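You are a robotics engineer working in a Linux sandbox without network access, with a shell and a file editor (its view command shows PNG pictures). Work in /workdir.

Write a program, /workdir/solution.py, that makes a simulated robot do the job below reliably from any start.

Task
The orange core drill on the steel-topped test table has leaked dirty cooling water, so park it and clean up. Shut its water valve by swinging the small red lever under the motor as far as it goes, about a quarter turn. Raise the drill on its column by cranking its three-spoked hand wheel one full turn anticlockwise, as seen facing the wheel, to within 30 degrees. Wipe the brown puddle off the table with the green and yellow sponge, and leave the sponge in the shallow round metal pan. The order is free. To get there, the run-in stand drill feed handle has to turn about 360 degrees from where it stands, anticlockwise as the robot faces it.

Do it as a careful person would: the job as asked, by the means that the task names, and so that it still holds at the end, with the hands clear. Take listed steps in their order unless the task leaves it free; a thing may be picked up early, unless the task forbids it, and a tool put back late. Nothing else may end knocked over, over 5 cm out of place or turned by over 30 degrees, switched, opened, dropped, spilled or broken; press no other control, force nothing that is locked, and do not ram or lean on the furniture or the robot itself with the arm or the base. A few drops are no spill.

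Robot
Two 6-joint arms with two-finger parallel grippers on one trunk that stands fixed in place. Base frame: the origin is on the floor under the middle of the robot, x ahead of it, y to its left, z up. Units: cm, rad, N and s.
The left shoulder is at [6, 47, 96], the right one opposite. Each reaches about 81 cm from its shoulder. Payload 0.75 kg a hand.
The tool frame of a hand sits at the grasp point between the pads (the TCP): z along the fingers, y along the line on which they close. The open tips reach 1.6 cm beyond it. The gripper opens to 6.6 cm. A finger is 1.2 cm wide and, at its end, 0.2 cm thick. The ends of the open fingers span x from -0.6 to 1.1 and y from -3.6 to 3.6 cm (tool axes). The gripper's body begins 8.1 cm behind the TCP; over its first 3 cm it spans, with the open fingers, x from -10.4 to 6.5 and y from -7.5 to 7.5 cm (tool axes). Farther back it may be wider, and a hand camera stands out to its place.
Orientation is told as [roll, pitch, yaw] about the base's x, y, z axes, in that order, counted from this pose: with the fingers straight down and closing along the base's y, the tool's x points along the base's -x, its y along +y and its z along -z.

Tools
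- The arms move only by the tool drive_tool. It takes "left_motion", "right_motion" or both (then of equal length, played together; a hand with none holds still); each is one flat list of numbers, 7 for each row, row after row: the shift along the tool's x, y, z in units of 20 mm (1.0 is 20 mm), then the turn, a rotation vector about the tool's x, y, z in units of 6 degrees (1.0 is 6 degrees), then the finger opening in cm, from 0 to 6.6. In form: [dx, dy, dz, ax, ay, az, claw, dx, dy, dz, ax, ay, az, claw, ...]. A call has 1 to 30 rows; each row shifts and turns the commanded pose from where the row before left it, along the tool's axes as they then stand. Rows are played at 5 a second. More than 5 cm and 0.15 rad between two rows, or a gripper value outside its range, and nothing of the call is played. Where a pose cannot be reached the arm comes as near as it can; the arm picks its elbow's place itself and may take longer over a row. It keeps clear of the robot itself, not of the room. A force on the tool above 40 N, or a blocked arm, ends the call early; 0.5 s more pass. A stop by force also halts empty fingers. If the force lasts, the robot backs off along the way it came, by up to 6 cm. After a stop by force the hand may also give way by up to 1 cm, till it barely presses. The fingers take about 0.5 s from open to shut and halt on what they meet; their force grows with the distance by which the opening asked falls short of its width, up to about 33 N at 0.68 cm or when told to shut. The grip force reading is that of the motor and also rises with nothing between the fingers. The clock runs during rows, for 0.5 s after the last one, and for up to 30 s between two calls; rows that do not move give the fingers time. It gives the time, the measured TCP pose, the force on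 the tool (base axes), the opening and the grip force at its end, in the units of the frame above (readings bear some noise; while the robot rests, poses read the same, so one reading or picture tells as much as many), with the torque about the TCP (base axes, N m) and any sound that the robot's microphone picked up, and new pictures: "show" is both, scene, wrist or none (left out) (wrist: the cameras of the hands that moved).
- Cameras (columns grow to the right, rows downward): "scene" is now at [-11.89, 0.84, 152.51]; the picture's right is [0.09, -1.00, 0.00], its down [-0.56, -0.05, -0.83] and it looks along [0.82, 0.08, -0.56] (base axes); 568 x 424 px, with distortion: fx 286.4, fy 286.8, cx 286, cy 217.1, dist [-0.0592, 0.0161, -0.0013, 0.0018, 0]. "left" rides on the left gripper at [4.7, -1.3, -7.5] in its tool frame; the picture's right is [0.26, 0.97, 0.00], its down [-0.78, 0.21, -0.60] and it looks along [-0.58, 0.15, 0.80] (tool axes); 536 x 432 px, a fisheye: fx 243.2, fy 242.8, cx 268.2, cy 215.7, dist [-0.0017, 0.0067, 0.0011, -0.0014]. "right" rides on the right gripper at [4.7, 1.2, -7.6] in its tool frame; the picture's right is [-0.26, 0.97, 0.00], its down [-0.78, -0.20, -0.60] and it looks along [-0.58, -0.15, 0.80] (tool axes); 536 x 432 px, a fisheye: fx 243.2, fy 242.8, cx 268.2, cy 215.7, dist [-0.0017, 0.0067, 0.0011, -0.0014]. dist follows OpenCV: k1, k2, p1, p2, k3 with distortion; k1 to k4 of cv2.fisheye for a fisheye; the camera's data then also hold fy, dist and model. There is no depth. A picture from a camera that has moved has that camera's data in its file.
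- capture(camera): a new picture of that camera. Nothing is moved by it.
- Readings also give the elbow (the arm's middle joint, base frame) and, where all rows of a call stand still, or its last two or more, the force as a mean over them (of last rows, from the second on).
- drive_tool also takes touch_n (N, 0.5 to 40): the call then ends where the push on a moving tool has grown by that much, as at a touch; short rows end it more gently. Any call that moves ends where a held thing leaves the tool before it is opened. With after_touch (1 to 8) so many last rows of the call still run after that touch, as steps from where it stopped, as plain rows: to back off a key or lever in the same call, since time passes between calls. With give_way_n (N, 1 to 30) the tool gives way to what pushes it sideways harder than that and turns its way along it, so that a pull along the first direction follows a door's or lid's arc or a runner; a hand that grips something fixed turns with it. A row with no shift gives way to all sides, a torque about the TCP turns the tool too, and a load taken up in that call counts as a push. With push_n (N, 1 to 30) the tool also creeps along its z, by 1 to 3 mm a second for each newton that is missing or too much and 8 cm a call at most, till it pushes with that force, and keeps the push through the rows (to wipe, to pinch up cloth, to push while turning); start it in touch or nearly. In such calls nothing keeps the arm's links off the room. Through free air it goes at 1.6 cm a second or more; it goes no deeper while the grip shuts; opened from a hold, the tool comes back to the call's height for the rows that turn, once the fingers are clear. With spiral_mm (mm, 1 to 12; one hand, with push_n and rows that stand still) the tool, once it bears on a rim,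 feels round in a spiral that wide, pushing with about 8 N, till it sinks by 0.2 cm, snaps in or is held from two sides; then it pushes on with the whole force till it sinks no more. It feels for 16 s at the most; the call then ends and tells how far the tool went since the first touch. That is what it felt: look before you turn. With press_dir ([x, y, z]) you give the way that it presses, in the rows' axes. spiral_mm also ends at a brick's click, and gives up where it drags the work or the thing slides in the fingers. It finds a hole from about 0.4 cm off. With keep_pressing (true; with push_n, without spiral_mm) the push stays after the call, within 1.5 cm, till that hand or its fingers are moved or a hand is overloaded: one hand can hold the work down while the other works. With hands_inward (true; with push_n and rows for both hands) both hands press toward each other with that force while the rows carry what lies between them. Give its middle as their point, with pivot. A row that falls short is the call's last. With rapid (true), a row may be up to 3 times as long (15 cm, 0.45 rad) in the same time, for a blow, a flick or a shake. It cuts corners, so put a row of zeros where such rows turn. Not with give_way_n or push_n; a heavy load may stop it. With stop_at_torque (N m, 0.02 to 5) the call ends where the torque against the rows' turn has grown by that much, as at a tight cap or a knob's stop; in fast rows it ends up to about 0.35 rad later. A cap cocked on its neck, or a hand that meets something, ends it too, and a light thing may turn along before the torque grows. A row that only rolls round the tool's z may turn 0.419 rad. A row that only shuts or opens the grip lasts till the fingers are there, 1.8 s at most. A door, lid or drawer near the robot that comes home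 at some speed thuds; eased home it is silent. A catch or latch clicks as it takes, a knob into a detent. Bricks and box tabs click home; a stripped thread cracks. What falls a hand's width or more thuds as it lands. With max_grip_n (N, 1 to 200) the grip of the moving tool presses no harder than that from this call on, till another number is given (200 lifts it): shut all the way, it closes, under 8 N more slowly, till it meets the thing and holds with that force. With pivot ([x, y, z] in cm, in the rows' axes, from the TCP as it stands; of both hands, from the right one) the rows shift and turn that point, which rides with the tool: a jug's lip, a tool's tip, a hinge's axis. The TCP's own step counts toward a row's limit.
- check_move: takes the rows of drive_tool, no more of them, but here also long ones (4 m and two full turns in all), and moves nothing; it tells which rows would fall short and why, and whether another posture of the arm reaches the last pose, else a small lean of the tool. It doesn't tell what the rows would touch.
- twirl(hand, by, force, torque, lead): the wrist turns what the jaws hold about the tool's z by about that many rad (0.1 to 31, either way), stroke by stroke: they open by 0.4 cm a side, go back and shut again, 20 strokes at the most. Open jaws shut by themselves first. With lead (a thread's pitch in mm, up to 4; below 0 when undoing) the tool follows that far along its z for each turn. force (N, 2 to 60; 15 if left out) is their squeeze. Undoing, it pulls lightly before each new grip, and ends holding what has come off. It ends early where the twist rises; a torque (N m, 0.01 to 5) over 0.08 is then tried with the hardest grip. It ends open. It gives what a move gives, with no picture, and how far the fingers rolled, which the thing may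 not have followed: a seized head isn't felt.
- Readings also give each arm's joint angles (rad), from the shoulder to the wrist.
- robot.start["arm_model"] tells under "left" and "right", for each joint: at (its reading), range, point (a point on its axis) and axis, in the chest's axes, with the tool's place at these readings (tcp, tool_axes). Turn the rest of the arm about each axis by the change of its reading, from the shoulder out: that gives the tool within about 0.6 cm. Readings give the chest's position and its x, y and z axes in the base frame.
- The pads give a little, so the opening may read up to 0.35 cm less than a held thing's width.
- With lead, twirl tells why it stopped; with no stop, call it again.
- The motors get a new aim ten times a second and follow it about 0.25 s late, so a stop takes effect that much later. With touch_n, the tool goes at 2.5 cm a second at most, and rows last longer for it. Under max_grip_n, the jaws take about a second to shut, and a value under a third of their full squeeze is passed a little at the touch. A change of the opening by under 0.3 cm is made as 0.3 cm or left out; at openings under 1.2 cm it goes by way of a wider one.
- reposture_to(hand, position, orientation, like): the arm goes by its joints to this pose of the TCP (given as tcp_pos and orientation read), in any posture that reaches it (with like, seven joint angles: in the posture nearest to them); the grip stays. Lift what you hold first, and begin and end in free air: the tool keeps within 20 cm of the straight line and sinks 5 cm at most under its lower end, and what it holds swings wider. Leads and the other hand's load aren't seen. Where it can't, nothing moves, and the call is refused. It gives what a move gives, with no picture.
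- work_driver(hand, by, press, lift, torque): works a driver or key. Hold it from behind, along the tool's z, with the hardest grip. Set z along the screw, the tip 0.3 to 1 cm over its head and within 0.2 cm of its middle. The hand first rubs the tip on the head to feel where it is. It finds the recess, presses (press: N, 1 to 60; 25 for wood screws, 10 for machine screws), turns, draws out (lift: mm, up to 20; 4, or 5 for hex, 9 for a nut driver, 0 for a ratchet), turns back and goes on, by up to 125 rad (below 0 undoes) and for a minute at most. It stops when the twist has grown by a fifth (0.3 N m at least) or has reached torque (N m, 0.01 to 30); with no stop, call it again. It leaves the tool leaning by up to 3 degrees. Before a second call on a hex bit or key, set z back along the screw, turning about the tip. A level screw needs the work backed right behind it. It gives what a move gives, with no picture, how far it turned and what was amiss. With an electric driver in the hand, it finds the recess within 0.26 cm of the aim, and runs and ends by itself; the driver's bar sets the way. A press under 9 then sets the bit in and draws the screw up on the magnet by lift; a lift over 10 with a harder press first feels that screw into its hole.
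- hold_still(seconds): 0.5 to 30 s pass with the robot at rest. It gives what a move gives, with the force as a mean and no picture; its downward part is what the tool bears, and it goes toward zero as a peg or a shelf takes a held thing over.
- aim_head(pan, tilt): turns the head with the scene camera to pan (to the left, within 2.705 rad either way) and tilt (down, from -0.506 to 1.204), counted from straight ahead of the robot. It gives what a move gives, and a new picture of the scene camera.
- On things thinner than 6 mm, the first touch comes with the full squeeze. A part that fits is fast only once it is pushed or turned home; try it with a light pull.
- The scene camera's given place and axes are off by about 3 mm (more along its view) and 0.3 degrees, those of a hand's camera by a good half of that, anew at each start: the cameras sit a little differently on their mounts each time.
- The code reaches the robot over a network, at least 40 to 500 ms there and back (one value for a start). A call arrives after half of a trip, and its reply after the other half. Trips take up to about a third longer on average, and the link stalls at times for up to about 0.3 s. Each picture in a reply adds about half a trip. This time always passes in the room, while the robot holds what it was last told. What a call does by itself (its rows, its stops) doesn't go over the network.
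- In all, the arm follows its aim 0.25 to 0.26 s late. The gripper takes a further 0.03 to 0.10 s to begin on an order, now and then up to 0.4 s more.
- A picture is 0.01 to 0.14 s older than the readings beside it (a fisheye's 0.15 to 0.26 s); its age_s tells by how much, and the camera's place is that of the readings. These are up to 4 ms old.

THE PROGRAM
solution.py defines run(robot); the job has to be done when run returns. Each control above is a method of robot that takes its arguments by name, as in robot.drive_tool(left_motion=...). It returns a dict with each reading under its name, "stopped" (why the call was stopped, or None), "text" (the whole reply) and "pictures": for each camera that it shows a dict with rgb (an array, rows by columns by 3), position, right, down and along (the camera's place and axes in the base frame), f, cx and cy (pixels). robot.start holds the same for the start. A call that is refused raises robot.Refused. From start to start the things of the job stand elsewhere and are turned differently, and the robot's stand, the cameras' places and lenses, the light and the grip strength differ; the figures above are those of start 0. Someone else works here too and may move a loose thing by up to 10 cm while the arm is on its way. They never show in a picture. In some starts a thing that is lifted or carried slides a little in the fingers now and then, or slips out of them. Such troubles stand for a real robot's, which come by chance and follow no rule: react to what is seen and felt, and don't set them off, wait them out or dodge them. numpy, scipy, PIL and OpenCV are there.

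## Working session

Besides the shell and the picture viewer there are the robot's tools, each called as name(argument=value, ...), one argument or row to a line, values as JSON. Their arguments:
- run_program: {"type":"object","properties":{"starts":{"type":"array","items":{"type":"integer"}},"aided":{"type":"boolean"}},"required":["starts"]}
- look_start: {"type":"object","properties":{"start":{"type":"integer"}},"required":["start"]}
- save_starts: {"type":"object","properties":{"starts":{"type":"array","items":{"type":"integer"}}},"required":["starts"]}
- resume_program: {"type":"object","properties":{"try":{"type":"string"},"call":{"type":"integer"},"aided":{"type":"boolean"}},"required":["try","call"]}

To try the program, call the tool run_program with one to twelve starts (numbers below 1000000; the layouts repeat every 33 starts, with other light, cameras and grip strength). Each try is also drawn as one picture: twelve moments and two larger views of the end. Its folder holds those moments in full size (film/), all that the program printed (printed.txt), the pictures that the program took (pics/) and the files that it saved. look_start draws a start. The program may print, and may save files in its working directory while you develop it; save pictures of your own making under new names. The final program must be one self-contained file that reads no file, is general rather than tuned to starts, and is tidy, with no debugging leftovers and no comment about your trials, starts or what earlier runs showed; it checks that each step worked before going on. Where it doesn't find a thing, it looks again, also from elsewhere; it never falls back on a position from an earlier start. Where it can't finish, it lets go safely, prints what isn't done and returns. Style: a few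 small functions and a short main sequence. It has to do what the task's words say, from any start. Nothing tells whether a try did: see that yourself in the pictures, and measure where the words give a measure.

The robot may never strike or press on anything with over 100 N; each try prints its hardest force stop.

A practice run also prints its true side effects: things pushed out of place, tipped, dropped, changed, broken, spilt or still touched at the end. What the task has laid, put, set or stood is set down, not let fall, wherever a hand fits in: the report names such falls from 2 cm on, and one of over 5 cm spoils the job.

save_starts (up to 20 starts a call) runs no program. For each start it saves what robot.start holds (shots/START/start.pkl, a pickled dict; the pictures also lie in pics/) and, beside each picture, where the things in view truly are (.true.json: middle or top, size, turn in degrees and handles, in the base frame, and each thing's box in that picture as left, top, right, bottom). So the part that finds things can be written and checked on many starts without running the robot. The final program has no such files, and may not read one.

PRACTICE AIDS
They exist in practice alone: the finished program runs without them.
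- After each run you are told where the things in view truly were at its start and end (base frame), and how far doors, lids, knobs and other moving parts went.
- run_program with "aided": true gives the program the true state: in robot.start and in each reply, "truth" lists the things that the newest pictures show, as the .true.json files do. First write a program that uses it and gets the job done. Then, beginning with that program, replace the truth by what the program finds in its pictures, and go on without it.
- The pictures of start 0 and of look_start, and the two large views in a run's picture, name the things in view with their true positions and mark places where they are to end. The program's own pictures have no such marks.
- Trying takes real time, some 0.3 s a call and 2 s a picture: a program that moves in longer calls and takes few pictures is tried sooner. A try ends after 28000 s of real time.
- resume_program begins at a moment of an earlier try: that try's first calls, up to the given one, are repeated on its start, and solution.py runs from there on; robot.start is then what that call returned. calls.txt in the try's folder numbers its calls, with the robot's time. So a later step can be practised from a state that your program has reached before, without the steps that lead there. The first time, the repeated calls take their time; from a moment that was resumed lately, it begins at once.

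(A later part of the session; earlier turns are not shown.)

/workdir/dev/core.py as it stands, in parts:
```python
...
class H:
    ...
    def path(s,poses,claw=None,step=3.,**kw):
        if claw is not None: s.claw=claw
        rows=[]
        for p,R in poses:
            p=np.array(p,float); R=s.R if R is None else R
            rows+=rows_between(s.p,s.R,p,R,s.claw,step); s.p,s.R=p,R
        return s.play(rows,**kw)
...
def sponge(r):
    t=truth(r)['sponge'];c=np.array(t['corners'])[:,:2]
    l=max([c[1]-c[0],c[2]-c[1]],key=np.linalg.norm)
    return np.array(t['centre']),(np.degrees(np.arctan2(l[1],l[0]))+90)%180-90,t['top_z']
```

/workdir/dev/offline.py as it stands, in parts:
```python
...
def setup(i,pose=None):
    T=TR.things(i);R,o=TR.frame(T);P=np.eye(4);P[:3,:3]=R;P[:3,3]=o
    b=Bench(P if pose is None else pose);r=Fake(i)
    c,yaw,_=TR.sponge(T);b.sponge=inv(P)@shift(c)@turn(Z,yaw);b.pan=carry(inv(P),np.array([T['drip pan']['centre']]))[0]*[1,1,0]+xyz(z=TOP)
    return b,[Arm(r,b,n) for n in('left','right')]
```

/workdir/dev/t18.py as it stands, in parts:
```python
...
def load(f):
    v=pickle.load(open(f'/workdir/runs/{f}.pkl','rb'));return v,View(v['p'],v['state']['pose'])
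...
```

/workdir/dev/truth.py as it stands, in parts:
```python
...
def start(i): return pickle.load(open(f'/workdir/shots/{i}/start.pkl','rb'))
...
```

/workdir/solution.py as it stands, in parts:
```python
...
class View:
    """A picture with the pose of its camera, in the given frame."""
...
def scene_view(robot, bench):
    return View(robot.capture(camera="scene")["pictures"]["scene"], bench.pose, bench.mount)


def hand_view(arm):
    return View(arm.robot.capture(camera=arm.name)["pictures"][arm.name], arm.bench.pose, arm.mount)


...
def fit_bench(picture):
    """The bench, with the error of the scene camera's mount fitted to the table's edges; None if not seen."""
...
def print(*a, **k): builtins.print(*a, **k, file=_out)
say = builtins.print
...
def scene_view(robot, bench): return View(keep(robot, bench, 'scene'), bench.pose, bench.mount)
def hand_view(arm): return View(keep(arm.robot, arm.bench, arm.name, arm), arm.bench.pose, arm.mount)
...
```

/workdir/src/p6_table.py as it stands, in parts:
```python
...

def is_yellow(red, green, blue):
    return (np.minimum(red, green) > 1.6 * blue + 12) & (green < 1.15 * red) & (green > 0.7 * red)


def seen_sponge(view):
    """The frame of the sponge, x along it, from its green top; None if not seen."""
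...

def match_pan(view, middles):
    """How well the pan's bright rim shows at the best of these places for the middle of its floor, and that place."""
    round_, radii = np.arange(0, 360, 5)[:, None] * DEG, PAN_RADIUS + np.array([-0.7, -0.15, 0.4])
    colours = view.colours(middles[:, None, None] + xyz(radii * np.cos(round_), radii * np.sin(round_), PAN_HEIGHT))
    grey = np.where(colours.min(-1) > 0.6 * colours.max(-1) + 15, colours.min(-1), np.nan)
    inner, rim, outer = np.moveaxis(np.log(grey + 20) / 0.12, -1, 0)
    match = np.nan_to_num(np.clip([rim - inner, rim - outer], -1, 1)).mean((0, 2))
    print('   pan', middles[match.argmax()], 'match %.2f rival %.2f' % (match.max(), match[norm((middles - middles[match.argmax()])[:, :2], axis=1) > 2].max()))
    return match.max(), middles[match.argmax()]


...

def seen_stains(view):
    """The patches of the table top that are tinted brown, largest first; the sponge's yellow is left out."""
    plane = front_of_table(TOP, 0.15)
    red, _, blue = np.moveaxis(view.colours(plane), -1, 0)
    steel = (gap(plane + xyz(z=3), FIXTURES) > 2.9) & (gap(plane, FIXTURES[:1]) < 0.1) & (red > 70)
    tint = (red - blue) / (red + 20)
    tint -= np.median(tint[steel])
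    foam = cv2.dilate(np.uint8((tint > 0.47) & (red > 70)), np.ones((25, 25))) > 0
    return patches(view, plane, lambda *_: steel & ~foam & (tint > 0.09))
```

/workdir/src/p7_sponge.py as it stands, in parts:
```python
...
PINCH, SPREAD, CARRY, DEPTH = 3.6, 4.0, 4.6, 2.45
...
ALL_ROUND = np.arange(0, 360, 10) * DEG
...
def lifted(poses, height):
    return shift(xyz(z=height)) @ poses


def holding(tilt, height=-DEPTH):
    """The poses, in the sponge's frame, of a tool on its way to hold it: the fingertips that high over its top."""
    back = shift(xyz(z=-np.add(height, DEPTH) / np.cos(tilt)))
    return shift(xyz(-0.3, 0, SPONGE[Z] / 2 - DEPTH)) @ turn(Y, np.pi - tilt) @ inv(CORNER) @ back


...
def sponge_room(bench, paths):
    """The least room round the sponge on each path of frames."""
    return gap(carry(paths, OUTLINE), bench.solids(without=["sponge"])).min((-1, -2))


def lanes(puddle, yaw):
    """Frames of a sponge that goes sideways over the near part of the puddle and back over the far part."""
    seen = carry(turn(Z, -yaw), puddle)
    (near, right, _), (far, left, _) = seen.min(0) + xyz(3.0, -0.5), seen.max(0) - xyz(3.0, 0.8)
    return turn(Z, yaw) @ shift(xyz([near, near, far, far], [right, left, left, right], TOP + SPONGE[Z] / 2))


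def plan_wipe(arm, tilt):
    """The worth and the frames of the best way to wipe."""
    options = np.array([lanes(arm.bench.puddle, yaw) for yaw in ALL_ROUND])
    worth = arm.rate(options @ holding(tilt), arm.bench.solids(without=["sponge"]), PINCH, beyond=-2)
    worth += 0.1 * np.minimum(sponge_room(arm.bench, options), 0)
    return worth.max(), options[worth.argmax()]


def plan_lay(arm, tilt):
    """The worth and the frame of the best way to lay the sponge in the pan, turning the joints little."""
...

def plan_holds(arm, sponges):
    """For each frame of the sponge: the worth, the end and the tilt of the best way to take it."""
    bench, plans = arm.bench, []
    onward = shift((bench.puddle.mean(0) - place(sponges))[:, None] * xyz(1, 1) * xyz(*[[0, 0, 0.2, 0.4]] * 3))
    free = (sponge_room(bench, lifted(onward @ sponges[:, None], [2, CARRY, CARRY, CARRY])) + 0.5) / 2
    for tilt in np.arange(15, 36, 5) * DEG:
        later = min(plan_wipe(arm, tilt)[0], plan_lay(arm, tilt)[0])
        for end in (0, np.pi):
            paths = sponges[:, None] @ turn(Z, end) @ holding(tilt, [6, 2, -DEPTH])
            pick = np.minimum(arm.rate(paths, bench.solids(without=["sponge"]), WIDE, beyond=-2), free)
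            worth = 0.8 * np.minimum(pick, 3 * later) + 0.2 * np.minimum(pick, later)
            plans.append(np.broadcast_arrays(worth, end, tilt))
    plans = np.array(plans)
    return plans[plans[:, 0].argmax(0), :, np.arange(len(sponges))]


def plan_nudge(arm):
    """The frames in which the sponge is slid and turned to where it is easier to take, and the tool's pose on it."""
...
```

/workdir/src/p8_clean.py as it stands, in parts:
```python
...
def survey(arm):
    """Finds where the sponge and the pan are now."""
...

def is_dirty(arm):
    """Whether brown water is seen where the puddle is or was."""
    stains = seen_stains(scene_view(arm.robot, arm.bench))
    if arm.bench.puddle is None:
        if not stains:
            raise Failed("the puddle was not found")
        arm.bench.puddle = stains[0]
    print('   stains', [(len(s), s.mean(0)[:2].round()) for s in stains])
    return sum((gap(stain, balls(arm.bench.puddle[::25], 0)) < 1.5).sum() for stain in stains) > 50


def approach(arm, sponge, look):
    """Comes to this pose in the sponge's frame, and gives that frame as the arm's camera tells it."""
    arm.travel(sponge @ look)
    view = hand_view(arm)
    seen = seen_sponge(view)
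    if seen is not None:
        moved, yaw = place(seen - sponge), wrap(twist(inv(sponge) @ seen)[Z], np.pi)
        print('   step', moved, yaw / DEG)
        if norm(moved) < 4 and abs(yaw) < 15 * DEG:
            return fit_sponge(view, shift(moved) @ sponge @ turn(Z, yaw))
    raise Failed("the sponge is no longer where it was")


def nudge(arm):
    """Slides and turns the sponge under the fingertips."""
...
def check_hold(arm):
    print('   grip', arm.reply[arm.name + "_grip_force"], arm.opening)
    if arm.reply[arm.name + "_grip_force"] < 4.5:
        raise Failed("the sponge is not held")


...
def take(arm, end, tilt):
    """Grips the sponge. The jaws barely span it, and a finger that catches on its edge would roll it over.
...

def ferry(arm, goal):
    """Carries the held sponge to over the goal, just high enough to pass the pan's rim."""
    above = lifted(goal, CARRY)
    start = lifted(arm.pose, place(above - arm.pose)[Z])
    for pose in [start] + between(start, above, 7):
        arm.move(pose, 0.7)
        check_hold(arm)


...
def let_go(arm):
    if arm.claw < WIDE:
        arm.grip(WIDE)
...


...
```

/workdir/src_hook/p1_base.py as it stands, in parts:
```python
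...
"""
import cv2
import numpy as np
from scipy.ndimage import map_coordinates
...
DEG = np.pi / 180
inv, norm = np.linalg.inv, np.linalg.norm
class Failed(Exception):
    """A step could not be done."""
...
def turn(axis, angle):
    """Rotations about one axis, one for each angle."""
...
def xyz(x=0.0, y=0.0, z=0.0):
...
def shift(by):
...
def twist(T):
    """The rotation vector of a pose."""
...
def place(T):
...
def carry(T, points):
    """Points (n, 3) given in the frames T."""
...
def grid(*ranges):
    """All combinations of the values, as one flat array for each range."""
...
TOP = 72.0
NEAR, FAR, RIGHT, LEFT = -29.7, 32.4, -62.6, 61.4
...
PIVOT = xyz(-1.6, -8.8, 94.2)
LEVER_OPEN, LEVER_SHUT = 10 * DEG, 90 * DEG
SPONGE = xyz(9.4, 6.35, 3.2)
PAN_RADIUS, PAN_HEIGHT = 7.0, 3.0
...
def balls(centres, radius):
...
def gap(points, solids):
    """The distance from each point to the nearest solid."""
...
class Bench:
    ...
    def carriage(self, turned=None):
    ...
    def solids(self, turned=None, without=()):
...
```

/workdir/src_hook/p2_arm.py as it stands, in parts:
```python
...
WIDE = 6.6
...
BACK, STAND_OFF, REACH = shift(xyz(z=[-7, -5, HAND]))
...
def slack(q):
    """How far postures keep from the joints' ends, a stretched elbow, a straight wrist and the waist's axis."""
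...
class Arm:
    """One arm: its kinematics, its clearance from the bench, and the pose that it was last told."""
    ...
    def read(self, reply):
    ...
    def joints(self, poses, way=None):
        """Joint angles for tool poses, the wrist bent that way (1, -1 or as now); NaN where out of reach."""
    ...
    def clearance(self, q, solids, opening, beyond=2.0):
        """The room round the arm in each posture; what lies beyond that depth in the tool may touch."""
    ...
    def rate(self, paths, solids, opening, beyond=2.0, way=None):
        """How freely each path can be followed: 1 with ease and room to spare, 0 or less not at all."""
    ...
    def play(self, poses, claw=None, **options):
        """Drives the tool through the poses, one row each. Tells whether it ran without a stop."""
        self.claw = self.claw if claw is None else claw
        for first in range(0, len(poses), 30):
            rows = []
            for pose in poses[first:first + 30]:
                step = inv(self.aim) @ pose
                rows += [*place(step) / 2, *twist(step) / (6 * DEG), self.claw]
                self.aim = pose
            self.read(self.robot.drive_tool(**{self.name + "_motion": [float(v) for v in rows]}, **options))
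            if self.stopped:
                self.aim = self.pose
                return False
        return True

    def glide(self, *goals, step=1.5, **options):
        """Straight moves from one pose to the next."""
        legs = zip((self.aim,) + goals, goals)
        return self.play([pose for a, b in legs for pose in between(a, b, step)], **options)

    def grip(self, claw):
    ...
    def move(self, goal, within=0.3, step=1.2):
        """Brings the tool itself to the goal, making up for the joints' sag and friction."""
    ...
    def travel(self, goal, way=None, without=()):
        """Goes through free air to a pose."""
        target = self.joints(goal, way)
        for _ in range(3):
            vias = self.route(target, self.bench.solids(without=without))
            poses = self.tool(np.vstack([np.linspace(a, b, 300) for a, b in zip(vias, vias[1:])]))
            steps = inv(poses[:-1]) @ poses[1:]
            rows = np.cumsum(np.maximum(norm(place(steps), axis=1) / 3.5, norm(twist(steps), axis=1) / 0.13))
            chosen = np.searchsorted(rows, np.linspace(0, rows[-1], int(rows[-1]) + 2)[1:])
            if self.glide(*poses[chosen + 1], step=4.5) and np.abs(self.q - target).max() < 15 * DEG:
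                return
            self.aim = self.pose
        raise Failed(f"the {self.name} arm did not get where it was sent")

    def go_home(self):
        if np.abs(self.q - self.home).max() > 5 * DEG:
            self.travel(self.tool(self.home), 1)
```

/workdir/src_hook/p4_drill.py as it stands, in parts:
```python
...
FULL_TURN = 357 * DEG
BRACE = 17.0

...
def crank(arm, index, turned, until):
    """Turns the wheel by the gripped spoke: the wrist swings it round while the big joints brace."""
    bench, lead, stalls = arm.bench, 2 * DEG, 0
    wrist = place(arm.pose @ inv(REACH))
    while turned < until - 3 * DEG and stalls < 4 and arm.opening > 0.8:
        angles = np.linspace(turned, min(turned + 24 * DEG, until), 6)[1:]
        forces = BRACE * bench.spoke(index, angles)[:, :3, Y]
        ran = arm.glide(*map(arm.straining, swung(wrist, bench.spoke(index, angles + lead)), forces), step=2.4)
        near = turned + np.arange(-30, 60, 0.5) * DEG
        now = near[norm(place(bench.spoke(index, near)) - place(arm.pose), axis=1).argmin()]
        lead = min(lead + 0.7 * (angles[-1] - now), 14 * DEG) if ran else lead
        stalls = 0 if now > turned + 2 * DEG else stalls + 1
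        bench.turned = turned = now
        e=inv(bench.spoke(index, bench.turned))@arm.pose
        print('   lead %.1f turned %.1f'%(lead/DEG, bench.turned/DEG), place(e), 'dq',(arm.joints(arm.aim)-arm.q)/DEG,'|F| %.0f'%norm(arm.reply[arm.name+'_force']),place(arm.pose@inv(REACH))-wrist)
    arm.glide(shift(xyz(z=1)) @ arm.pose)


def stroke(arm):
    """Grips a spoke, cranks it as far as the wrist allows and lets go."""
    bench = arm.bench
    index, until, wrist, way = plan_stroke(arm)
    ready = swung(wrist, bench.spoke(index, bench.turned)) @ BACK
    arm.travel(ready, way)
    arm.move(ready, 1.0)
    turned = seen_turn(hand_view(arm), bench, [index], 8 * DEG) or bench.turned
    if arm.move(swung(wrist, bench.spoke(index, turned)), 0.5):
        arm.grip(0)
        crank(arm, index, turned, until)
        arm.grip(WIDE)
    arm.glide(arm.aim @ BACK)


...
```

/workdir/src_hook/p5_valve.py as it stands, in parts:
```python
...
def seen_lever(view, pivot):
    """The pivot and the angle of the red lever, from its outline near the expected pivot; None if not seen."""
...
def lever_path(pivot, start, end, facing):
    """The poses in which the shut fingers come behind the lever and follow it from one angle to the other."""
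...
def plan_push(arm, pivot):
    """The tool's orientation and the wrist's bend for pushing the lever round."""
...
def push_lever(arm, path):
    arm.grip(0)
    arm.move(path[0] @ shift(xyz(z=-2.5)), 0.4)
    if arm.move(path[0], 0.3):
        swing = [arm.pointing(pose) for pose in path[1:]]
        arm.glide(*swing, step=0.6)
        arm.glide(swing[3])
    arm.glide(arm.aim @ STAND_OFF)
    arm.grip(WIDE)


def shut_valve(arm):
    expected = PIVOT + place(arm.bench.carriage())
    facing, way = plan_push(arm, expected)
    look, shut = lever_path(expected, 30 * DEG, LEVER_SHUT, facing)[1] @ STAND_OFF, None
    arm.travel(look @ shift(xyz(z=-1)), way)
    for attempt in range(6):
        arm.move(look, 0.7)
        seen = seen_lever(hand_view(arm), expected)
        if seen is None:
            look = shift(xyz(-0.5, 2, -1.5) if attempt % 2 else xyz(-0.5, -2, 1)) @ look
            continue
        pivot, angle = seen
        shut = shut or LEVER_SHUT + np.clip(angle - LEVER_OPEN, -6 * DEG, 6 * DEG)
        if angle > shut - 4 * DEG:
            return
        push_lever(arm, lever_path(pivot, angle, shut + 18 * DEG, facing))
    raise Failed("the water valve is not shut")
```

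```bash
cd /workdir; cp -r src src_027; python3 - <<'EOF'
import re
def sub(f,a,b,n=1):
    s=open(f).read(); assert s.count(a)>=1,(f,a); open(f,'w').write(s.replace(a,b) if n==0 else s.replace(a,b,n))
def between(f,a,b,new):
    s=open(f).read(); i=s.index(a); j=s.index(b,i) if b else len(s); open(f,'w').write(s[:i]+new+s[j:])

# ---- p6
between('src/p6_table.py','def match_pan','def seen_stains','''def rim_match(view, middles):
    """How well the pan's bright rim shows, for each of these places for the middle of its floor."""
    round_, radii = np.arange(0, 360, 5)[:, None] * DEG, PAN_RADIUS + np.array([-0.7, -0.15, 0.4])
    rings, match = xyz(radii * np.cos(round_), radii * np.sin(round_), PAN_HEIGHT), []
    for some in np.array_split(middles, 20):
        colours = view.colours(some[:, None, None] + rings)
        grey = np.where(colours.min(-1) > 0.6 * colours.max(-1) + 15, colours.min(-1), np.nan)
        inner, rim, outer = np.moveaxis(np.log(grey + 20) / 0.12, -1, 0)
        match.append(np.nan_to_num(np.clip([rim - inner, rim - outer], -1, 1)).mean((0, 2)))
    return np.concatenate(match)


def seen_pan(view):
    """The middle of the pan's floor; None if not seen."""
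    middles = xyz(*grid(np.arange(NEAR, -6, 0.3), np.arange(25, LEFT, 0.3)), TOP)
    match = rim_match(view, middles)
    print('   pan', middles[match.argmax()], 'match %.2f' % match.max())
    return middles[match.argmax()] if match.max() > 0.28 else None


def pan_offset(view, expected):
    """How far the pan is from its expected place, in a picture in which the held sponge hides much of it."""
    offsets = xyz(*grid(*[np.arange(-9, 9.1, 0.25)] * 2, [-1, -0.5, 0, 0.5, 1]))
    match = rim_match(view, expected + offsets) - 0.01 * norm(offsets, axis=1)
    print('   pan offset', offsets[match.argmax()], 'match %.2f' % match.max())
    return offsets[match.argmax()] * xyz(1, 1)


''')

# ---- p7
between('src/p7_sponge.py','def lanes','def plan_holds','''def wipes(stain):
    """Paths of a sponge that goes sideways over the near part of the stain and back over the far part."""
    paths = []
    for facing in turn(Z, ALL_ROUND):
        seen = carry(inv(facing), stain)
        (near, right, _), (far, left, _) = seen.min(0) + xyz(3.0, -0.5), seen.max(0) - xyz(3.0, 0.8)
        paths.append(facing @ shift(xyz([near, near, far, far], [right, left, left, right], TOP + SPONGE[Z] / 2)))
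    return np.array(paths)


def lays(pan):
    """Paths, of one frame each, for a sponge that lies in the pan."""
    return shift(pan + xyz(z=SPONGE[Z] / 2 + 0.3)) @ turn(Z, ALL_ROUND[:, None])


def ferrying(start, goals):
    """The frames of a sponge on its way from the start to over each goal, just high enough to pass the pan's rim."""
    share = np.linspace(1, 0, 5)
    back, yaw = (place(start) - place(goals)) * xyz(1, 1), twist(inv(goals) @ start)[:, Z]
    return lifted(shift(back[:, None] * share[:, None]) @ goals[:, None] @ turn(Z, yaw[:, None] * share), CARRY)


def rate_held(arm, tilt, paths):
    """How freely the held sponge can follow each path."""
    ease = arm.rate(paths @ holding(tilt), arm.bench.solids(without=["sponge"]), PINCH, beyond=-2)
    return ease + 0.1 * np.minimum(sponge_room(arm.bench, paths), 0)


''')
sub('src/p7_sponge.py','later = min(plan_wipe(arm, tilt)[0], plan_lay(arm, tilt)[0])','later = min(rate_held(arm, tilt, paths).max() for paths in (wipes(bench.puddle), lays(bench.pan)))')

# ---- p8
between('src/p8_clean.py','def is_dirty','def approach','''def seen_dirt(arm):
    """The brown water that is seen where the puddle is or was; None if there is none."""
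    stains = seen_stains(scene_view(arm.robot, arm.bench))
    if arm.bench.puddle is None:
        if not stains:
            raise Failed("the puddle was not found")
        arm.bench.puddle = stains[0]
    print('   stains', [(len(s), s.mean(0)[:2].round()) for s in stains])
    points = np.vstack(stains + [np.empty((0, 3))])
    points = points[gap(points, balls(arm.bench.puddle[::25], 0)) < 1.5]
    return points if len(points) > 50 else None


''')
between('src/p8_clean.py','def ferry',None,'''def ferry(arm, tilt, error, paths):
    """Carries the held sponge to over the start of the best of these paths, and gives the tool's poses on that path."""
    now = inv(error) @ arm.pose @ inv(holding(tilt))
    ways = ferrying(now, paths[:, 0])
    worth = np.minimum(rate_held(arm, tilt, np.concatenate([ways, paths], 1)), 0.7)
    best = np.argmax(worth - 0.1 * norm(twist(inv(now) @ paths[:, 0]), axis=1))
    print('   ferry worth %.2f turn %.0f' % (worth[best], twist(inv(now) @ paths[best, 0])[Z] / DEG))
    for pose in error @ ways[best] @ holding(tilt):
        if not arm.move(pose, 0.7):
            raise Failed("the sponge could not be carried")
        check_hold(arm)
    return error @ paths[best] @ holding(tilt)


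def wipe(arm, path):
    arm.move(path[0], 0.5)
    for pose in lifted(np.r_[path, path], -1.3):
        arm.glide(pose, step=1.2)
        check_hold(arm)


def over_pan(arm, tilt, error):
    """Carries the sponge over the pan, wherever that is seen now, and gives the tool's pose for laying it in."""
    bench = arm.bench
    for _ in range(3):
        goal = ferry(arm, tilt, error, lays(bench.pan))[0]
        moved = pan_offset(hand_view(arm), bench.pan + place(error))
        if norm(moved) < 3:
            return shift(moved) @ goal
        bench.pan = bench.pan + moved
    raise Failed("the pan was not found")


def use_sponge(arm, dirt, end, tilt):
    """Takes the sponge, wipes until the table is clean and lays the sponge in the pan, or else back on the table."""
    error = take(arm, end, tilt)
    try:
        for _ in range(3):
            if dirt is not None:
                wipe(arm, ferry(arm, tilt, error, wipes(dirt)))
            goal = over_pan(arm, tilt, error)
            dirt = seen_dirt(arm)
            if dirt is None:
                break
    except Failed:
        arm.move(ferry(arm, tilt, error, wipes(arm.bench.puddle))[0])
        raise
    arm.move(lifted(goal, 3.5), 0.3)
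    arm.move(lifted(goal, -0.1), 0.4)


def clean_up(arm):
    bench, trouble = arm.bench, "the table is not clean, or the sponge not in the pan"
    for attempt in range(9):
        survey(arm)
        dirt = seen_dirt(arm)
        if gap(bench.puddle, balls(place(bench.sponge)[None], 4)).min() < 0:
            dirt = bench.puddle
        if dirt is None and norm((place(bench.sponge) - bench.pan)[:2]) < 3:
            return
        worth, *hold = plan_holds(arm, bench.sponge[None])[0]
        print('   hold', worth, np.array(hold) / DEG)
        try:
            if worth < max(0.35 - 0.08 * attempt, 0.05):
                nudge(arm)
            else:
                use_sponge(arm, dirt, *hold)
        except Failed as failure:
            print('   FAILED', failure)
            trouble = failure
        arm.let_go()
    raise Failed(trouble)
''')

# ---- p2
sub('src/p2_arm.py','''    def go_home(self):''','''    def let_go(self):
        """Opens the fingers and draws them clear: straight up from the table, else back the way they point."""
        if self.claw < WIDE:
            self.grip(WIDE)
        if place(self.pose)[Z] < TOP + 8:
            self.move(shift(xyz(z=5)) @ self.pose, 0.8, step=0.8)
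        elif self.clearance(self.q, self.bench.solids(), WIDE) < 0.5:
            self.move(self.pose @ STAND_OFF, 0.8)

    def go_home(self):''')
sub('src/p2_arm.py','''        legs = zip((self.aim,) + goals, goals)
''','''        if not np.isfinite(goals).all():
            raise Failed(f"out of the {self.name} arm's reach")
        legs = zip((self.aim,) + goals, goals)
''')
sub('src/p2_arm.py','''        target = self.joints(goal, way)
        for _ in range(3):
''','''        target = self.joints(goal, way)
        if not slack(target) > -5 * DEG:
            raise Failed(f"out of the {self.name} arm's reach")
        for _ in range(3):
''')
sub('src/p2_arm.py','''            rows = []
            for pose in poses[first:first + 30]:
                step = inv(self.aim) @ pose
                rows += [*place(step) / 2, *twist(step) / (6 * DEG), self.claw]
                self.aim = pose
            self.read(self.robot.drive_tool(**{self.name + "_motion": [float(v) for v in rows]}, **options))
            if self.stopped:
                self.aim = self.pose
                return False
''','''            aims = np.array([self.aim, *poses[first:first + 30]])
            steps = inv(aims[:-1]) @ aims[1:]
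            rows = np.c_[place(steps) / 2, twist(steps) / (6 * DEG), np.full(len(steps), self.claw)]
            self.read(self.robot.drive_tool(**{self.name + "_motion": rows.ravel().tolist()}, **options))
            self.aim = self.pose if self.stopped else aims[-1]
            if self.stopped:
                return False
''')

# ---- p5
between('src/p5_valve.py','def shut_valve',None,'''def shut_valve(arm):
    pivot, shut = PIVOT + place(arm.bench.carriage()), None
    facing, way = plan_push(arm, pivot)
    look = lever_path(xyz(), 30 * DEG, LEVER_SHUT, facing)[1] @ STAND_OFF
    arm.travel(shift(pivot) @ look @ shift(xyz(z=-1)), way)
    for attempt in range(8):
        arm.move(shift(pivot) @ look, 0.7)
        seen = seen_lever(hand_view(arm), pivot)
        if seen is None:
            pivot = pivot + (xyz(-0.5, 2, -1.5) if attempt % 2 else xyz(-0.5, -2, 1))
            continue
        centred, (pivot, angle) = norm(seen[0] - pivot) < 1.5, seen
        if centred:
            shut = shut or LEVER_SHUT + np.clip(angle - LEVER_OPEN, -6 * DEG, 6 * DEG)
            if angle > shut - 4 * DEG:
                return
            push_lever(arm, lever_path(pivot, angle, shut + 18 * DEG, facing))
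    raise Failed("the water valve is not shut")
''')
sub('src/p5_valve.py','arm.move(path[0], 0.3)','arm.move(path[0], 0.45)')

# ---- p4
sub('src/p4_drill.py','BRACE = 17.0','BRACE, CLASP = 15.0, 0.0')
sub('src/p4_drill.py','arm.grip(0)','arm.grip(CLASP)')
sub('src/p4_drill.py','step=2.4)','step=1.8)')

open('src/p9_main.py','w').write('''# ---------------------------------------------------------------- the job

def find_bench(robot):
    """The bench, looked for with the head turned other ways if it is not seen at first."""
    bench = fit_bench(robot.start["pictures"]["scene"])
    for pan in (0.0, 0.4, -0.4, 0.8, -0.8):
        bench = bench or fit_bench(robot.aim_head(pan=pan, tilt=0.6)["pictures"]["scene"])
    return bench


def nearest(arms, x, y):
    return min(arms, key=lambda arm: norm(place(arm.shoulder)[:2] - [x, y]))


def carry_out(step, arm, what):
    """Does one step; where it fails, lets go and tries once more, then tells what is not done."""
    for first in (True, False):
        try:
            return step(arm)
        except (Failed, arm.robot.Refused) as failure:
            print(f"Trying again to {what}: {failure}." if first else f"NOT DONE: could not {what}: {failure}.")
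        with suppress(Failed, arm.robot.Refused):
            arm.let_go()


def run(robot):
    bench = find_bench(robot)
    if bench is None:
        print("NOT DONE: nothing of the job, as the test table was not found.")
        return
    arms = [Arm(robot, bench, name) for name in ("left", "right")]
    at_drill, at_puddle = nearest(arms, -25, 0), nearest(arms, -15, 50)
    carry_out(raise_drill, at_drill, "raise the drill")
    carry_out(shut_valve, at_drill, "shut the water valve")
    carry_out(Arm.go_home, at_drill, "take the hand clear of the drill")
    carry_out(clean_up, at_puddle, "wipe up and leave the sponge in the pan")
    carry_out(Arm.go_home, at_puddle, "take the hand clear of the table")
''')
sub('src/p1_base.py','import cv2\n','from contextlib import suppress\n\nimport cv2\n')
sub('src/p6_table.py','''def is_yellow(red, green, blue):
    return (np.minimum(red, green) > 1.6 * blue + 12) & (green < 1.15 * red) & (green > 0.7 * red)


''','')
EOF
python3 - <<'EOF'
import pickle
s=pickle.load(open('/workdir/shots/0/start.pkl','rb'));print([k for k in s])
EOF
sed -i 's/is_dirty/seen_dirt/' dev/*.sh; cat > dev/e17.py <<'EOF'
_run=run
def run(robot):
    global CLASP
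    CLASP=[0,1.6,1.9][int(robot.start['pictures']['scene']['rgb'].sum())%3]
    say('CLASP',CLASP)
    _run(robot)
EOF
python3 dev/mk.py e17.py; python3 -c "import ast;ast.parse(open('/workdir/solution.py').read())"; python3 -m pyflakes solution.py 2>/dev/null | head
cat > dev/t15.py <<'EOF'
exec(open('/workdir/dev/offline.py').read())
np.set_printoptions(precision=2)
B=pickle.load(open('/workdir/dev/benches.pkl','rb'))
for i in map(int,sys.argv[1:]):
    b,arms=setup(i);arm=nearest(arms,-15,50)
    v=View(TR.start(i)['pictures']['scene'],*B[i]);b.puddle=seen_stains(v)[0]
    t=time.time()
    for n in range(4):
        d=place(b.sponge)-place(arm.shoulder)
        w,end,tilt=plan_holds(arm,b.sponge[None])[0]
        print(i,'tilt %.0f w %.2f'%(tilt/DEG,w),end=' ')
        if w>0.35-.08*n:
            now=b.sponge@turn(Z,end)
            for paths in (wipes(b.puddle),lays(b.pan)):
                ways=ferrying(now,paths[:,0]);worth=np.minimum(rate_held(arm,tilt,np.concatenate([ways,paths],1)),.7)
                best=np.argmax(worth-.1*norm(twist(inv(now)@paths[:,0]),axis=1))
                print('| %.2f turn %.0f room %.1f'%(worth[best],twist(inv(now)@paths[best,0])[2]/DEG,sponge_room(b,np.r_[ways[best],paths[best]])),end=' ');now=paths[best,-1]
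            print('%.0fs'%(time.time()-t));break
        try: b.sponge=plan_nudge(arm)[0][-1]
        except Failed as e: print(e);break
EOF
(python3 dev/t15.py $(seq 0 16) > /tmp/a.txt &  python3 dev/t15.py $(seq 17 32) > /tmp/b.txt; wait); cat /tmp/a.txt /tmp/b.txt | cut -c1-150
```

```text
['stopped', 'text', 'clock', 'left_tcp_pos', 'left_orientation', 'left_force', 'left_ft_torque', 'left_opening', 'left_grip_force', 'left_joint angles', 'left_elbow', 'right_tcp_pos', 'right_orientation', 'right_force', 'right_ft_torque', 'right_opening', 'right_grip_force', 'right_joint angles', 'right_elbow', 'chest position', 'chest axes', 'head pan, tilt', 'pictures', 'arm_model']
0 tilt 30 w 0.45 | 0.53 turn -42 room 0.5 | 0.70 turn -40 room 0.9 0s
1 tilt 35 w 0.19    nudge [ -1.2   0.  -45. ] worth 0.60 press 0.56
1 tilt 30 w 0.65 | 0.56 turn -22 room 0.5 | 0.70 turn -40 room 0.9 1s
2 tilt 25 w -0.72    nudge [-2.5  3.  75. ] worth 0.38 press 0.10
2 tilt 35 w 0.47 | 0.34 turn 3 room 0.5 | 0.58 turn 40 room 1.0 1s
3 tilt 15 w -0.72    nudge [-1.2  0.  60. ] worth 0.57 press 0.51
3 tilt 30 w 0.62 | 0.55 turn -3 room 0.6 | 0.70 turn -40 room 0.9 1s
4 tilt 15 w -0.72    nudge [-2.5  3.  60. ] worth 0.28 press 0.18
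4 tilt 35 w 0.37 | 0.32 turn -4 room 1.1 | 0.67 turn -20 room 0.9 1s
5 tilt 35 w 0.32    nudge [ -1.2   0.  -30. ] worth 0.61 press 0.67
5 tilt 30 w 0.67 | 0.56 turn -35 room 0.5 | 0.70 turn -40 room 0.9 1s
6 tilt 25 w 0.37 | 0.62 turn -100 room -0.1 | 0.68 turn 50 room 1.0 0s
7 tilt 15 w -0.72    nudge [-1.2  0.  45. ] worth 0.37 press 0.50
7 tilt 30 w 0.42 | 0.37 turn -11 room 0.3 | 0.70 turn -20 room 1.0 1s
8 tilt 35 w -0.45    nudge [-1.2  0.  60. ] worth 0.58 press 0.48
8 tilt 30 w 0.64 | 0.52 turn -0 room 1.9 | 0.70 turn -40 room 0.9 1s
9 tilt 25 w -0.72    nudge [-2.5  3.  45. ] worth 0.13 press 0.12
9 tilt 30 w 0.20    nudge [-1.2  0.   0. ] worth 0.21 press 0.55
9 tilt 30 w 0.24 | 0.24 turn 13 room -0.2 | 0.51 turn -20 room 0.9 1s
10 tilt 35 w 0.47 | 0.35 turn 5 room 1.7 | 0.67 turn -50 room 0.9 0s
11 tilt 30 w 0.57 | 0.55 turn -31 room 1.6 | 0.70 turn -40 room 0.9 0s
12 tilt 25 w 0.71 | 0.61 turn -14 room 0.5 | 0.70 turn -40 room 0.9 0s
13 tilt 35 w 0.70 | 0.54 turn -12 room 0.9 | 0.70 turn -0 room 0.9 0s
14 tilt 25 w 0.15    nudge [-2.5  0.  45. ] worth 0.58 press 0.48
14 tilt 30 w 0.66 | 0.53 turn -27 room 0.5 | 0.70 turn -40 room 0.9 1s
15 tilt 15 w -0.72    nudge [-2.5  0.  75. ] worth 0.43 press 0.31
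15 tilt 30 w 0.52 | 0.55 turn 1 room 0.8 | 0.70 turn -40 room 0.9 1s
16 tilt 35 w 0.18    nudge [ -1.2   3.  -60. ] worth 0.58 press 0.47
16 tilt 30 w 0.65 | 0.56 turn -5 room 0.8 | 0.70 turn -40 room 0.9 1s
17 tilt 15 w -0.72    nudge [ 0.  0. 75.] worth 0.59 press 0.56
17 tilt 30 w 0.65 | 0.55 turn -1 room 0.5 | 0.70 turn -40 room 0.9 1s
18 tilt 25 w 0.02    nudge [ 0.  0. 45.] worth 0.60 press 0.73
18 tilt 35 w 0.64 | 0.45 turn -21 room 1.3 | 0.70 turn -0 room 1.0 1s
19 tilt 15 w -0.72    nudge [ -1.2   0.  -60. ] worth 0.59 press 0.51
19 tilt 30 w 0.66 | 0.50 turn -7 room 1.3 | 0.70 turn 30 room 1.0 1s
20 tilt 35 w -0.32    nudge [ -2.5   3.  -15. ] worth 0.25 press 0.24
20 tilt 35 w 0.32 | 0.22 turn -14 room 0.5 | 0.48 turn -20 room 0.9 1s
21 tilt 15 w -0.72    nudge [-2.5  0.  60. ] worth 0.49 press 0.41
21 tilt 30 w 0.57 | 0.53 turn -14 room 0.5 | 0.69 turn -30 room 1.0 1s
22 tilt 15 w -0.72    nudge [-2.5  3.  60. ] worth 0.51 press 0.46
22 tilt 30 w 0.60 | 0.53 turn -6 room 0.4 | 0.70 turn -40 room 0.9 1s
23 tilt 30 w 0.16    nudge [ 0.  0. 45.] worth 0.61 press 0.70
23 tilt 30 w 0.65 | 0.52 turn -15 room 1.1 | 0.70 turn -10 room 1.0 1s
24 tilt 15 w -0.72    nudge [ -2.5   3.  -75. ] worth 0.53 press 0.35
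24 tilt 30 w 0.62 | 0.56 turn -14 room 0.7 | 0.70 turn -40 room 0.9 1s
25 tilt 15 w -0.72    nudge [-2.5  0.  75. ] worth 0.53 press 0.39
25 tilt 30 w 0.61 | 0.57 turn -2 room 1.4 | 0.70 turn -40 room 0.9 1s
26 tilt 35 w 0.38 | 0.27 turn -30 room 0.2 | 0.66 turn 30 room 0.9 0s
27 tilt 30 w 0.54 | 0.54 turn 22 room 0.6 | 0.70 turn -40 room 0.9 0s
28 tilt 35 w 0.51 | 0.21 turn -12 room -0.0 | 0.14 turn -20 room 0.9 0s
29 tilt 25 w 0.60 | 0.62 turn -9 room 0.5 | 0.70 turn -30 room 1.0 0s
30 tilt 35 w -0.30    nudge [ -2.5   3.  -30. ] worth 0.26 press 0.24
30 tilt 35 w 0.34 | 0.25 turn -6 room 1.8 | 0.49 turn -20 room 0.9 1s
31 tilt 30 w 0.65 | 0.54 turn -25 room 1.3 | 0.70 turn -40 room 0.9 0s
32 tilt 35 w -0.44    nudge [-1.2  0.  45. ] worth 0.60 press 0.76
32 tilt 35 w 0.74 | 0.53 turn -19 room 0.9 | 0.70 turn -0 room 0.9 1s
```

run_program(
  starts=[13,20,28,5],
  aided=true,
)

```text
start 13: the program ran to its end; ended at 199 s after 113 calls; force stops 1, the hardest at 40 N; side effects: none; picture: runs/028_start13/film.png
truly, at the start (base frame, cm): run-in stand drill water valve middle [68.3, -32.5, 92.1], turned to 80.0 degrees (shut 0.0, open 80.0); run-in stand drill feed handle middle [61.2, -24.2, 108.5], turned to 0.1 degrees (shut 0.0, open 360.0); sponge middle [61.6, 28.7, 73.6]; drip pan middle [46.5, 28.0, 73.5], turned -90.0 degrees; run-in stand drill carriage middle [70.0, -31.3, 110.5], slid to -0.0 (shut 0.0, open 26.0)
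truly, at the end (base frame, cm): run-in stand drill water valve middle [68.3, -30.9, 102.8], turned to 4.4 degrees (shut 0.0, open 80.0); run-in stand drill feed handle middle [61.2, -24.2, 117.2], turned to -356.2 degrees (shut 0.0, open 360.0); sponge middle [45.2, 27.1, 73.9]; drip pan middle [46.5, 28.0, 73.5], turned -90.0 degrees; run-in stand drill carriage middle [70.0, -31.3, 119.2], slid to 8.7 (shut 0.0, open 26.0)
truly, parts that move: run-in stand drill water valve turns from 0 (shut) to 80 (open) degrees: 80 at the start, 4.4 to 80 on the way, 4.4 at the end; run-in stand drill feed handle turns from 0 (shut) to 360 (open) degrees: 0.1 at the start, -356.9 to 0.3 on the way, -356.2 at the end; run-in stand drill carriage slides from 0 (shut) to 260 (open) mm: -0 at the start, -0.1 to 87.2 on the way, 87 at the end; run-in stand drill switch turns from -25 (shut) to 25 (open) degrees: -25 at the start, -25 to -25 on the way, -25 at the end; run-in stand drill carriage lock turns from 0 (shut) to 180 (open) degrees: 0 at the start, 0 to 0 on the way, -0 at the end; run-in stand drill spindle turns from 0 (shut) to 360 (open) degrees: 0 at the start, 0 to 0 on the way, 0 at the end; run-in stand power switch turns from 0 (shut) to 90 (open) degrees: 0 at the start, 0 to 0 on the way, 0 at the end; run-in stand volts dial turns from 0 (shut) to 180 (open) degrees: 0 at the start, 0 to 0 on the way, 0 at the end
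CLASP 1.6

start 20: the program ran to its end; ended at 288 s after 143 calls; force stops 21, the hardest at 40 N; side effects: none; picture: runs/028_start20/film.png
truly, at the start (base frame, cm): run-in stand drill water valve middle [78.3, -32.5, 92.1], turned to 80.0 degrees (shut 0.0, open 80.0); run-in stand drill feed handle middle [71.2, -24.2, 108.5], turned to 0.1 degrees (shut 0.0, open 360.0); sponge middle [73.8, 27.7, 73.6]; drip pan middle [56.5, 28.0, 73.5], turned -90.0 degrees
truly, at the end (base frame, cm): run-in stand drill water valve middle [78.3, -30.9, 103.1], turned to 0.0 degrees (shut 0.0, open 80.0); run-in stand drill feed handle middle [71.2, -24.2, 117.3], turned to -360.4 degrees (shut 0.0, open 360.0); sponge middle [56.9, 28.1, 73.9]; drip pan middle [56.5, 28.0, 73.5], turned -90.0 degrees
truly, parts that move: run-in stand drill water valve turns from 0 (shut) to 80 (open) degrees: 80 at the start, -0 to 80 on the way, 0 at the end; run-in stand drill feed handle turns from 0 (shut) to 360 (open) degrees: 0.1 at the start, -362.3 to 0.8 on the way, -360.4 at the end; run-in stand drill carriage slides from 0 (shut) to 260 (open) mm: -0 at the start, -0.2 to 88.5 on the way, 88.1 at the end; run-in stand drill carriage lock turns from 0 (shut) to 180 (open) degrees: 0 at the start, 0 to 0 on the way, -0 at the end; run-in stand drill spindle turns from 0 (shut) to 360 (open) degrees: 0 at the start, 0 to 0 on the way, 0 at the end; run-in stand drill switch turns from -25 (shut) to 25 (open) degrees: -25 at the start, -25 to -25 on the way, -25 at the end; run-in stand power switch turns from 0 (shut) to 90 (open) degrees: 0 at the start, 0 to 0 on the way, 0 at the end; run-in stand volts dial turns from 0 (shut) to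 180 (open) degrees: 0 at the start, 0 to 0 on the way, 0 at the end
CLASP 1.9

start 28: the program ran to its end; ended at 629 s after 365 calls; force stops 7, the hardest at 48 N; side effects: sponge tipped; picture: runs/028_start28/film.png
truly, at the start (base frame, cm): run-in stand drill water valve middle [74.9, 35.9, 92.1], turned to 80.0 degrees (shut 0.0, open 80.0); run-in stand drill feed handle middle [63.9, 36.8, 108.5], turned to 0.1 degrees (shut 0.0, open 360.0); sponge middle [24.1, 76.2, 73.6]; drip pan middle [16.6, 63.3, 73.5], turned -45.0 degrees; run-in stand drill carriage lock middle [62.5, 50.6, 109.0], turned to 0.0 degrees (shut 0.0, open 180.0); run-in stand drill plug middle [53.6, 66.3, 86.0], turned -45.0 degrees; run-in stand drill switch middle [71.7, 41.8, 123.3], turned to -25.0 degrees (shut -25.0, open 25.0)
truly, at the end (base frame, cm): run-in stand drill water valve middle [73.7, 37.1, 101.4], turned to 0.0 degrees (shut 0.0, open 80.0); run-in stand drill feed handle middle [63.9, 36.8, 115.6], turned to -289.9 degrees (shut 0.0, open 360.0); sponge middle [27.8, 60.9, 75.2]; drip pan middle [15.7, 63.2, 73.5], turned -45.0 degrees; run-in stand drill carriage lock middle [62.5, 50.6, 116.1], turned to -0.0 degrees (shut 0.0, open 180.0); run-in stand drill plug middle [53.6, 66.3, 86.0], turned -45.0 degrees; run-in stand drill switch middle [71.7, 41.8, 130.4], turned to -25.0 degrees (shut -25.0, open 25.0); run-in stand drill carriage middle [75.2, 38.0, 117.6], slid to 7.08 (shut 0.0, open 26.0)
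truly, parts that move: run-in stand drill water valve turns from 0 (shut) to 80 (open) degrees: 80 at the start, -0 to 80 on the way, 0 at the end; run-in stand drill feed handle turns from 0 (shut) to 360 (open) degrees: 0.1 at the start, -355 to 0.1 on the way, -289.9 at the end; run-in stand drill carriage lock turns from 0 (shut) to 180 (open) degrees: 0 at the start, 0 to 0 on the way, -0 at the end; run-in stand drill switch turns from -25 (shut) to 25 (open) degrees: -25 at the start, -25 to -25 on the way, -25 at the end; run-in stand drill carriage slides from 0 (shut) to 260 (open) mm: -0 at the start, -0 to 86.7 on the way, 70.8 at the end; run-in stand drill spindle turns from 0 (shut) to 360 (open) degrees: 0 at the start, 0 to 0 on the way, 0 at the end; run-in stand power switch turns from 0 (shut) to 90 (open) degrees: 0 at the start, 0 to 0 on the way, 0 at the end; run-in stand volts dial turns from 0 (shut) to 180 (open) degrees: 0 at the start, 0 to 0 on the way, 0 at the end
CLASP 1.6

start 5: the program ran to its end; ended at 277 s after 131 calls; force stops 1, the hardest at 40 N; side effects: none; picture: runs/028_start5/film.png
truly, at the start (base frame, cm): run-in stand drill water valve middle [73.3, -32.5, 92.1], turned to 80.0 degrees (shut 0.0, open 80.0); run-in stand drill feed handle middle [66.2, -24.2, 108.5], turned to 0.1 degrees (shut 0.0, open 360.0); sponge middle [65.7, 28.7, 73.6]; drip pan middle [51.5, 28.0, 73.5], turned -90.0 degrees
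truly, at the end (base frame, cm): run-in stand drill water valve middle [73.3, -30.9, 103.1], turned to 0.0 degrees (shut 0.0, open 80.0); run-in stand drill feed handle middle [66.2, -24.2, 117.3], turned to -358.5 degrees (shut 0.0, open 360.0); sponge middle [50.4, 27.4, 73.9]; drip pan middle [51.1, 28.0, 73.5], turned -90.0 degrees
truly, parts that move: run-in stand drill water valve turns from 0 (shut) to 80 (open) degrees: 80 at the start, -0 to 80 on the way, 0 at the end; run-in stand drill feed handle turns from 0 (shut) to 360 (open) degrees: 0.1 at the start, -359.3 to 0.8 on the way, -358.5 at the end; run-in stand drill carriage slides from 0 (shut) to 260 (open) mm: -0 at the start, -0.2 to 87.8 on the way, 87.6 at the end; run-in stand drill switch turns from -25 (shut) to 25 (open) degrees: -25 at the start, -25 to -25 on the way, -25 at the end; run-in stand drill carriage lock turns from 0 (shut) to 180 (open) degrees: 0 at the start, 0 to 0 on the way, -0 at the end; run-in stand drill spindle turns from 0 (shut) to 360 (open) degrees: 0 at the start, 0 to 0 on the way, 0 at the end; run-in stand power switch turns from 0 (shut) to 90 (open) degrees: 0 at the start, 0 to 0 on the way, 0 at the end; run-in stand volts dial turns from 0 (shut) to 180 (open) degrees: 0 at the start, 0 to 0 on the way, 0 at the end
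CLASP 0
```

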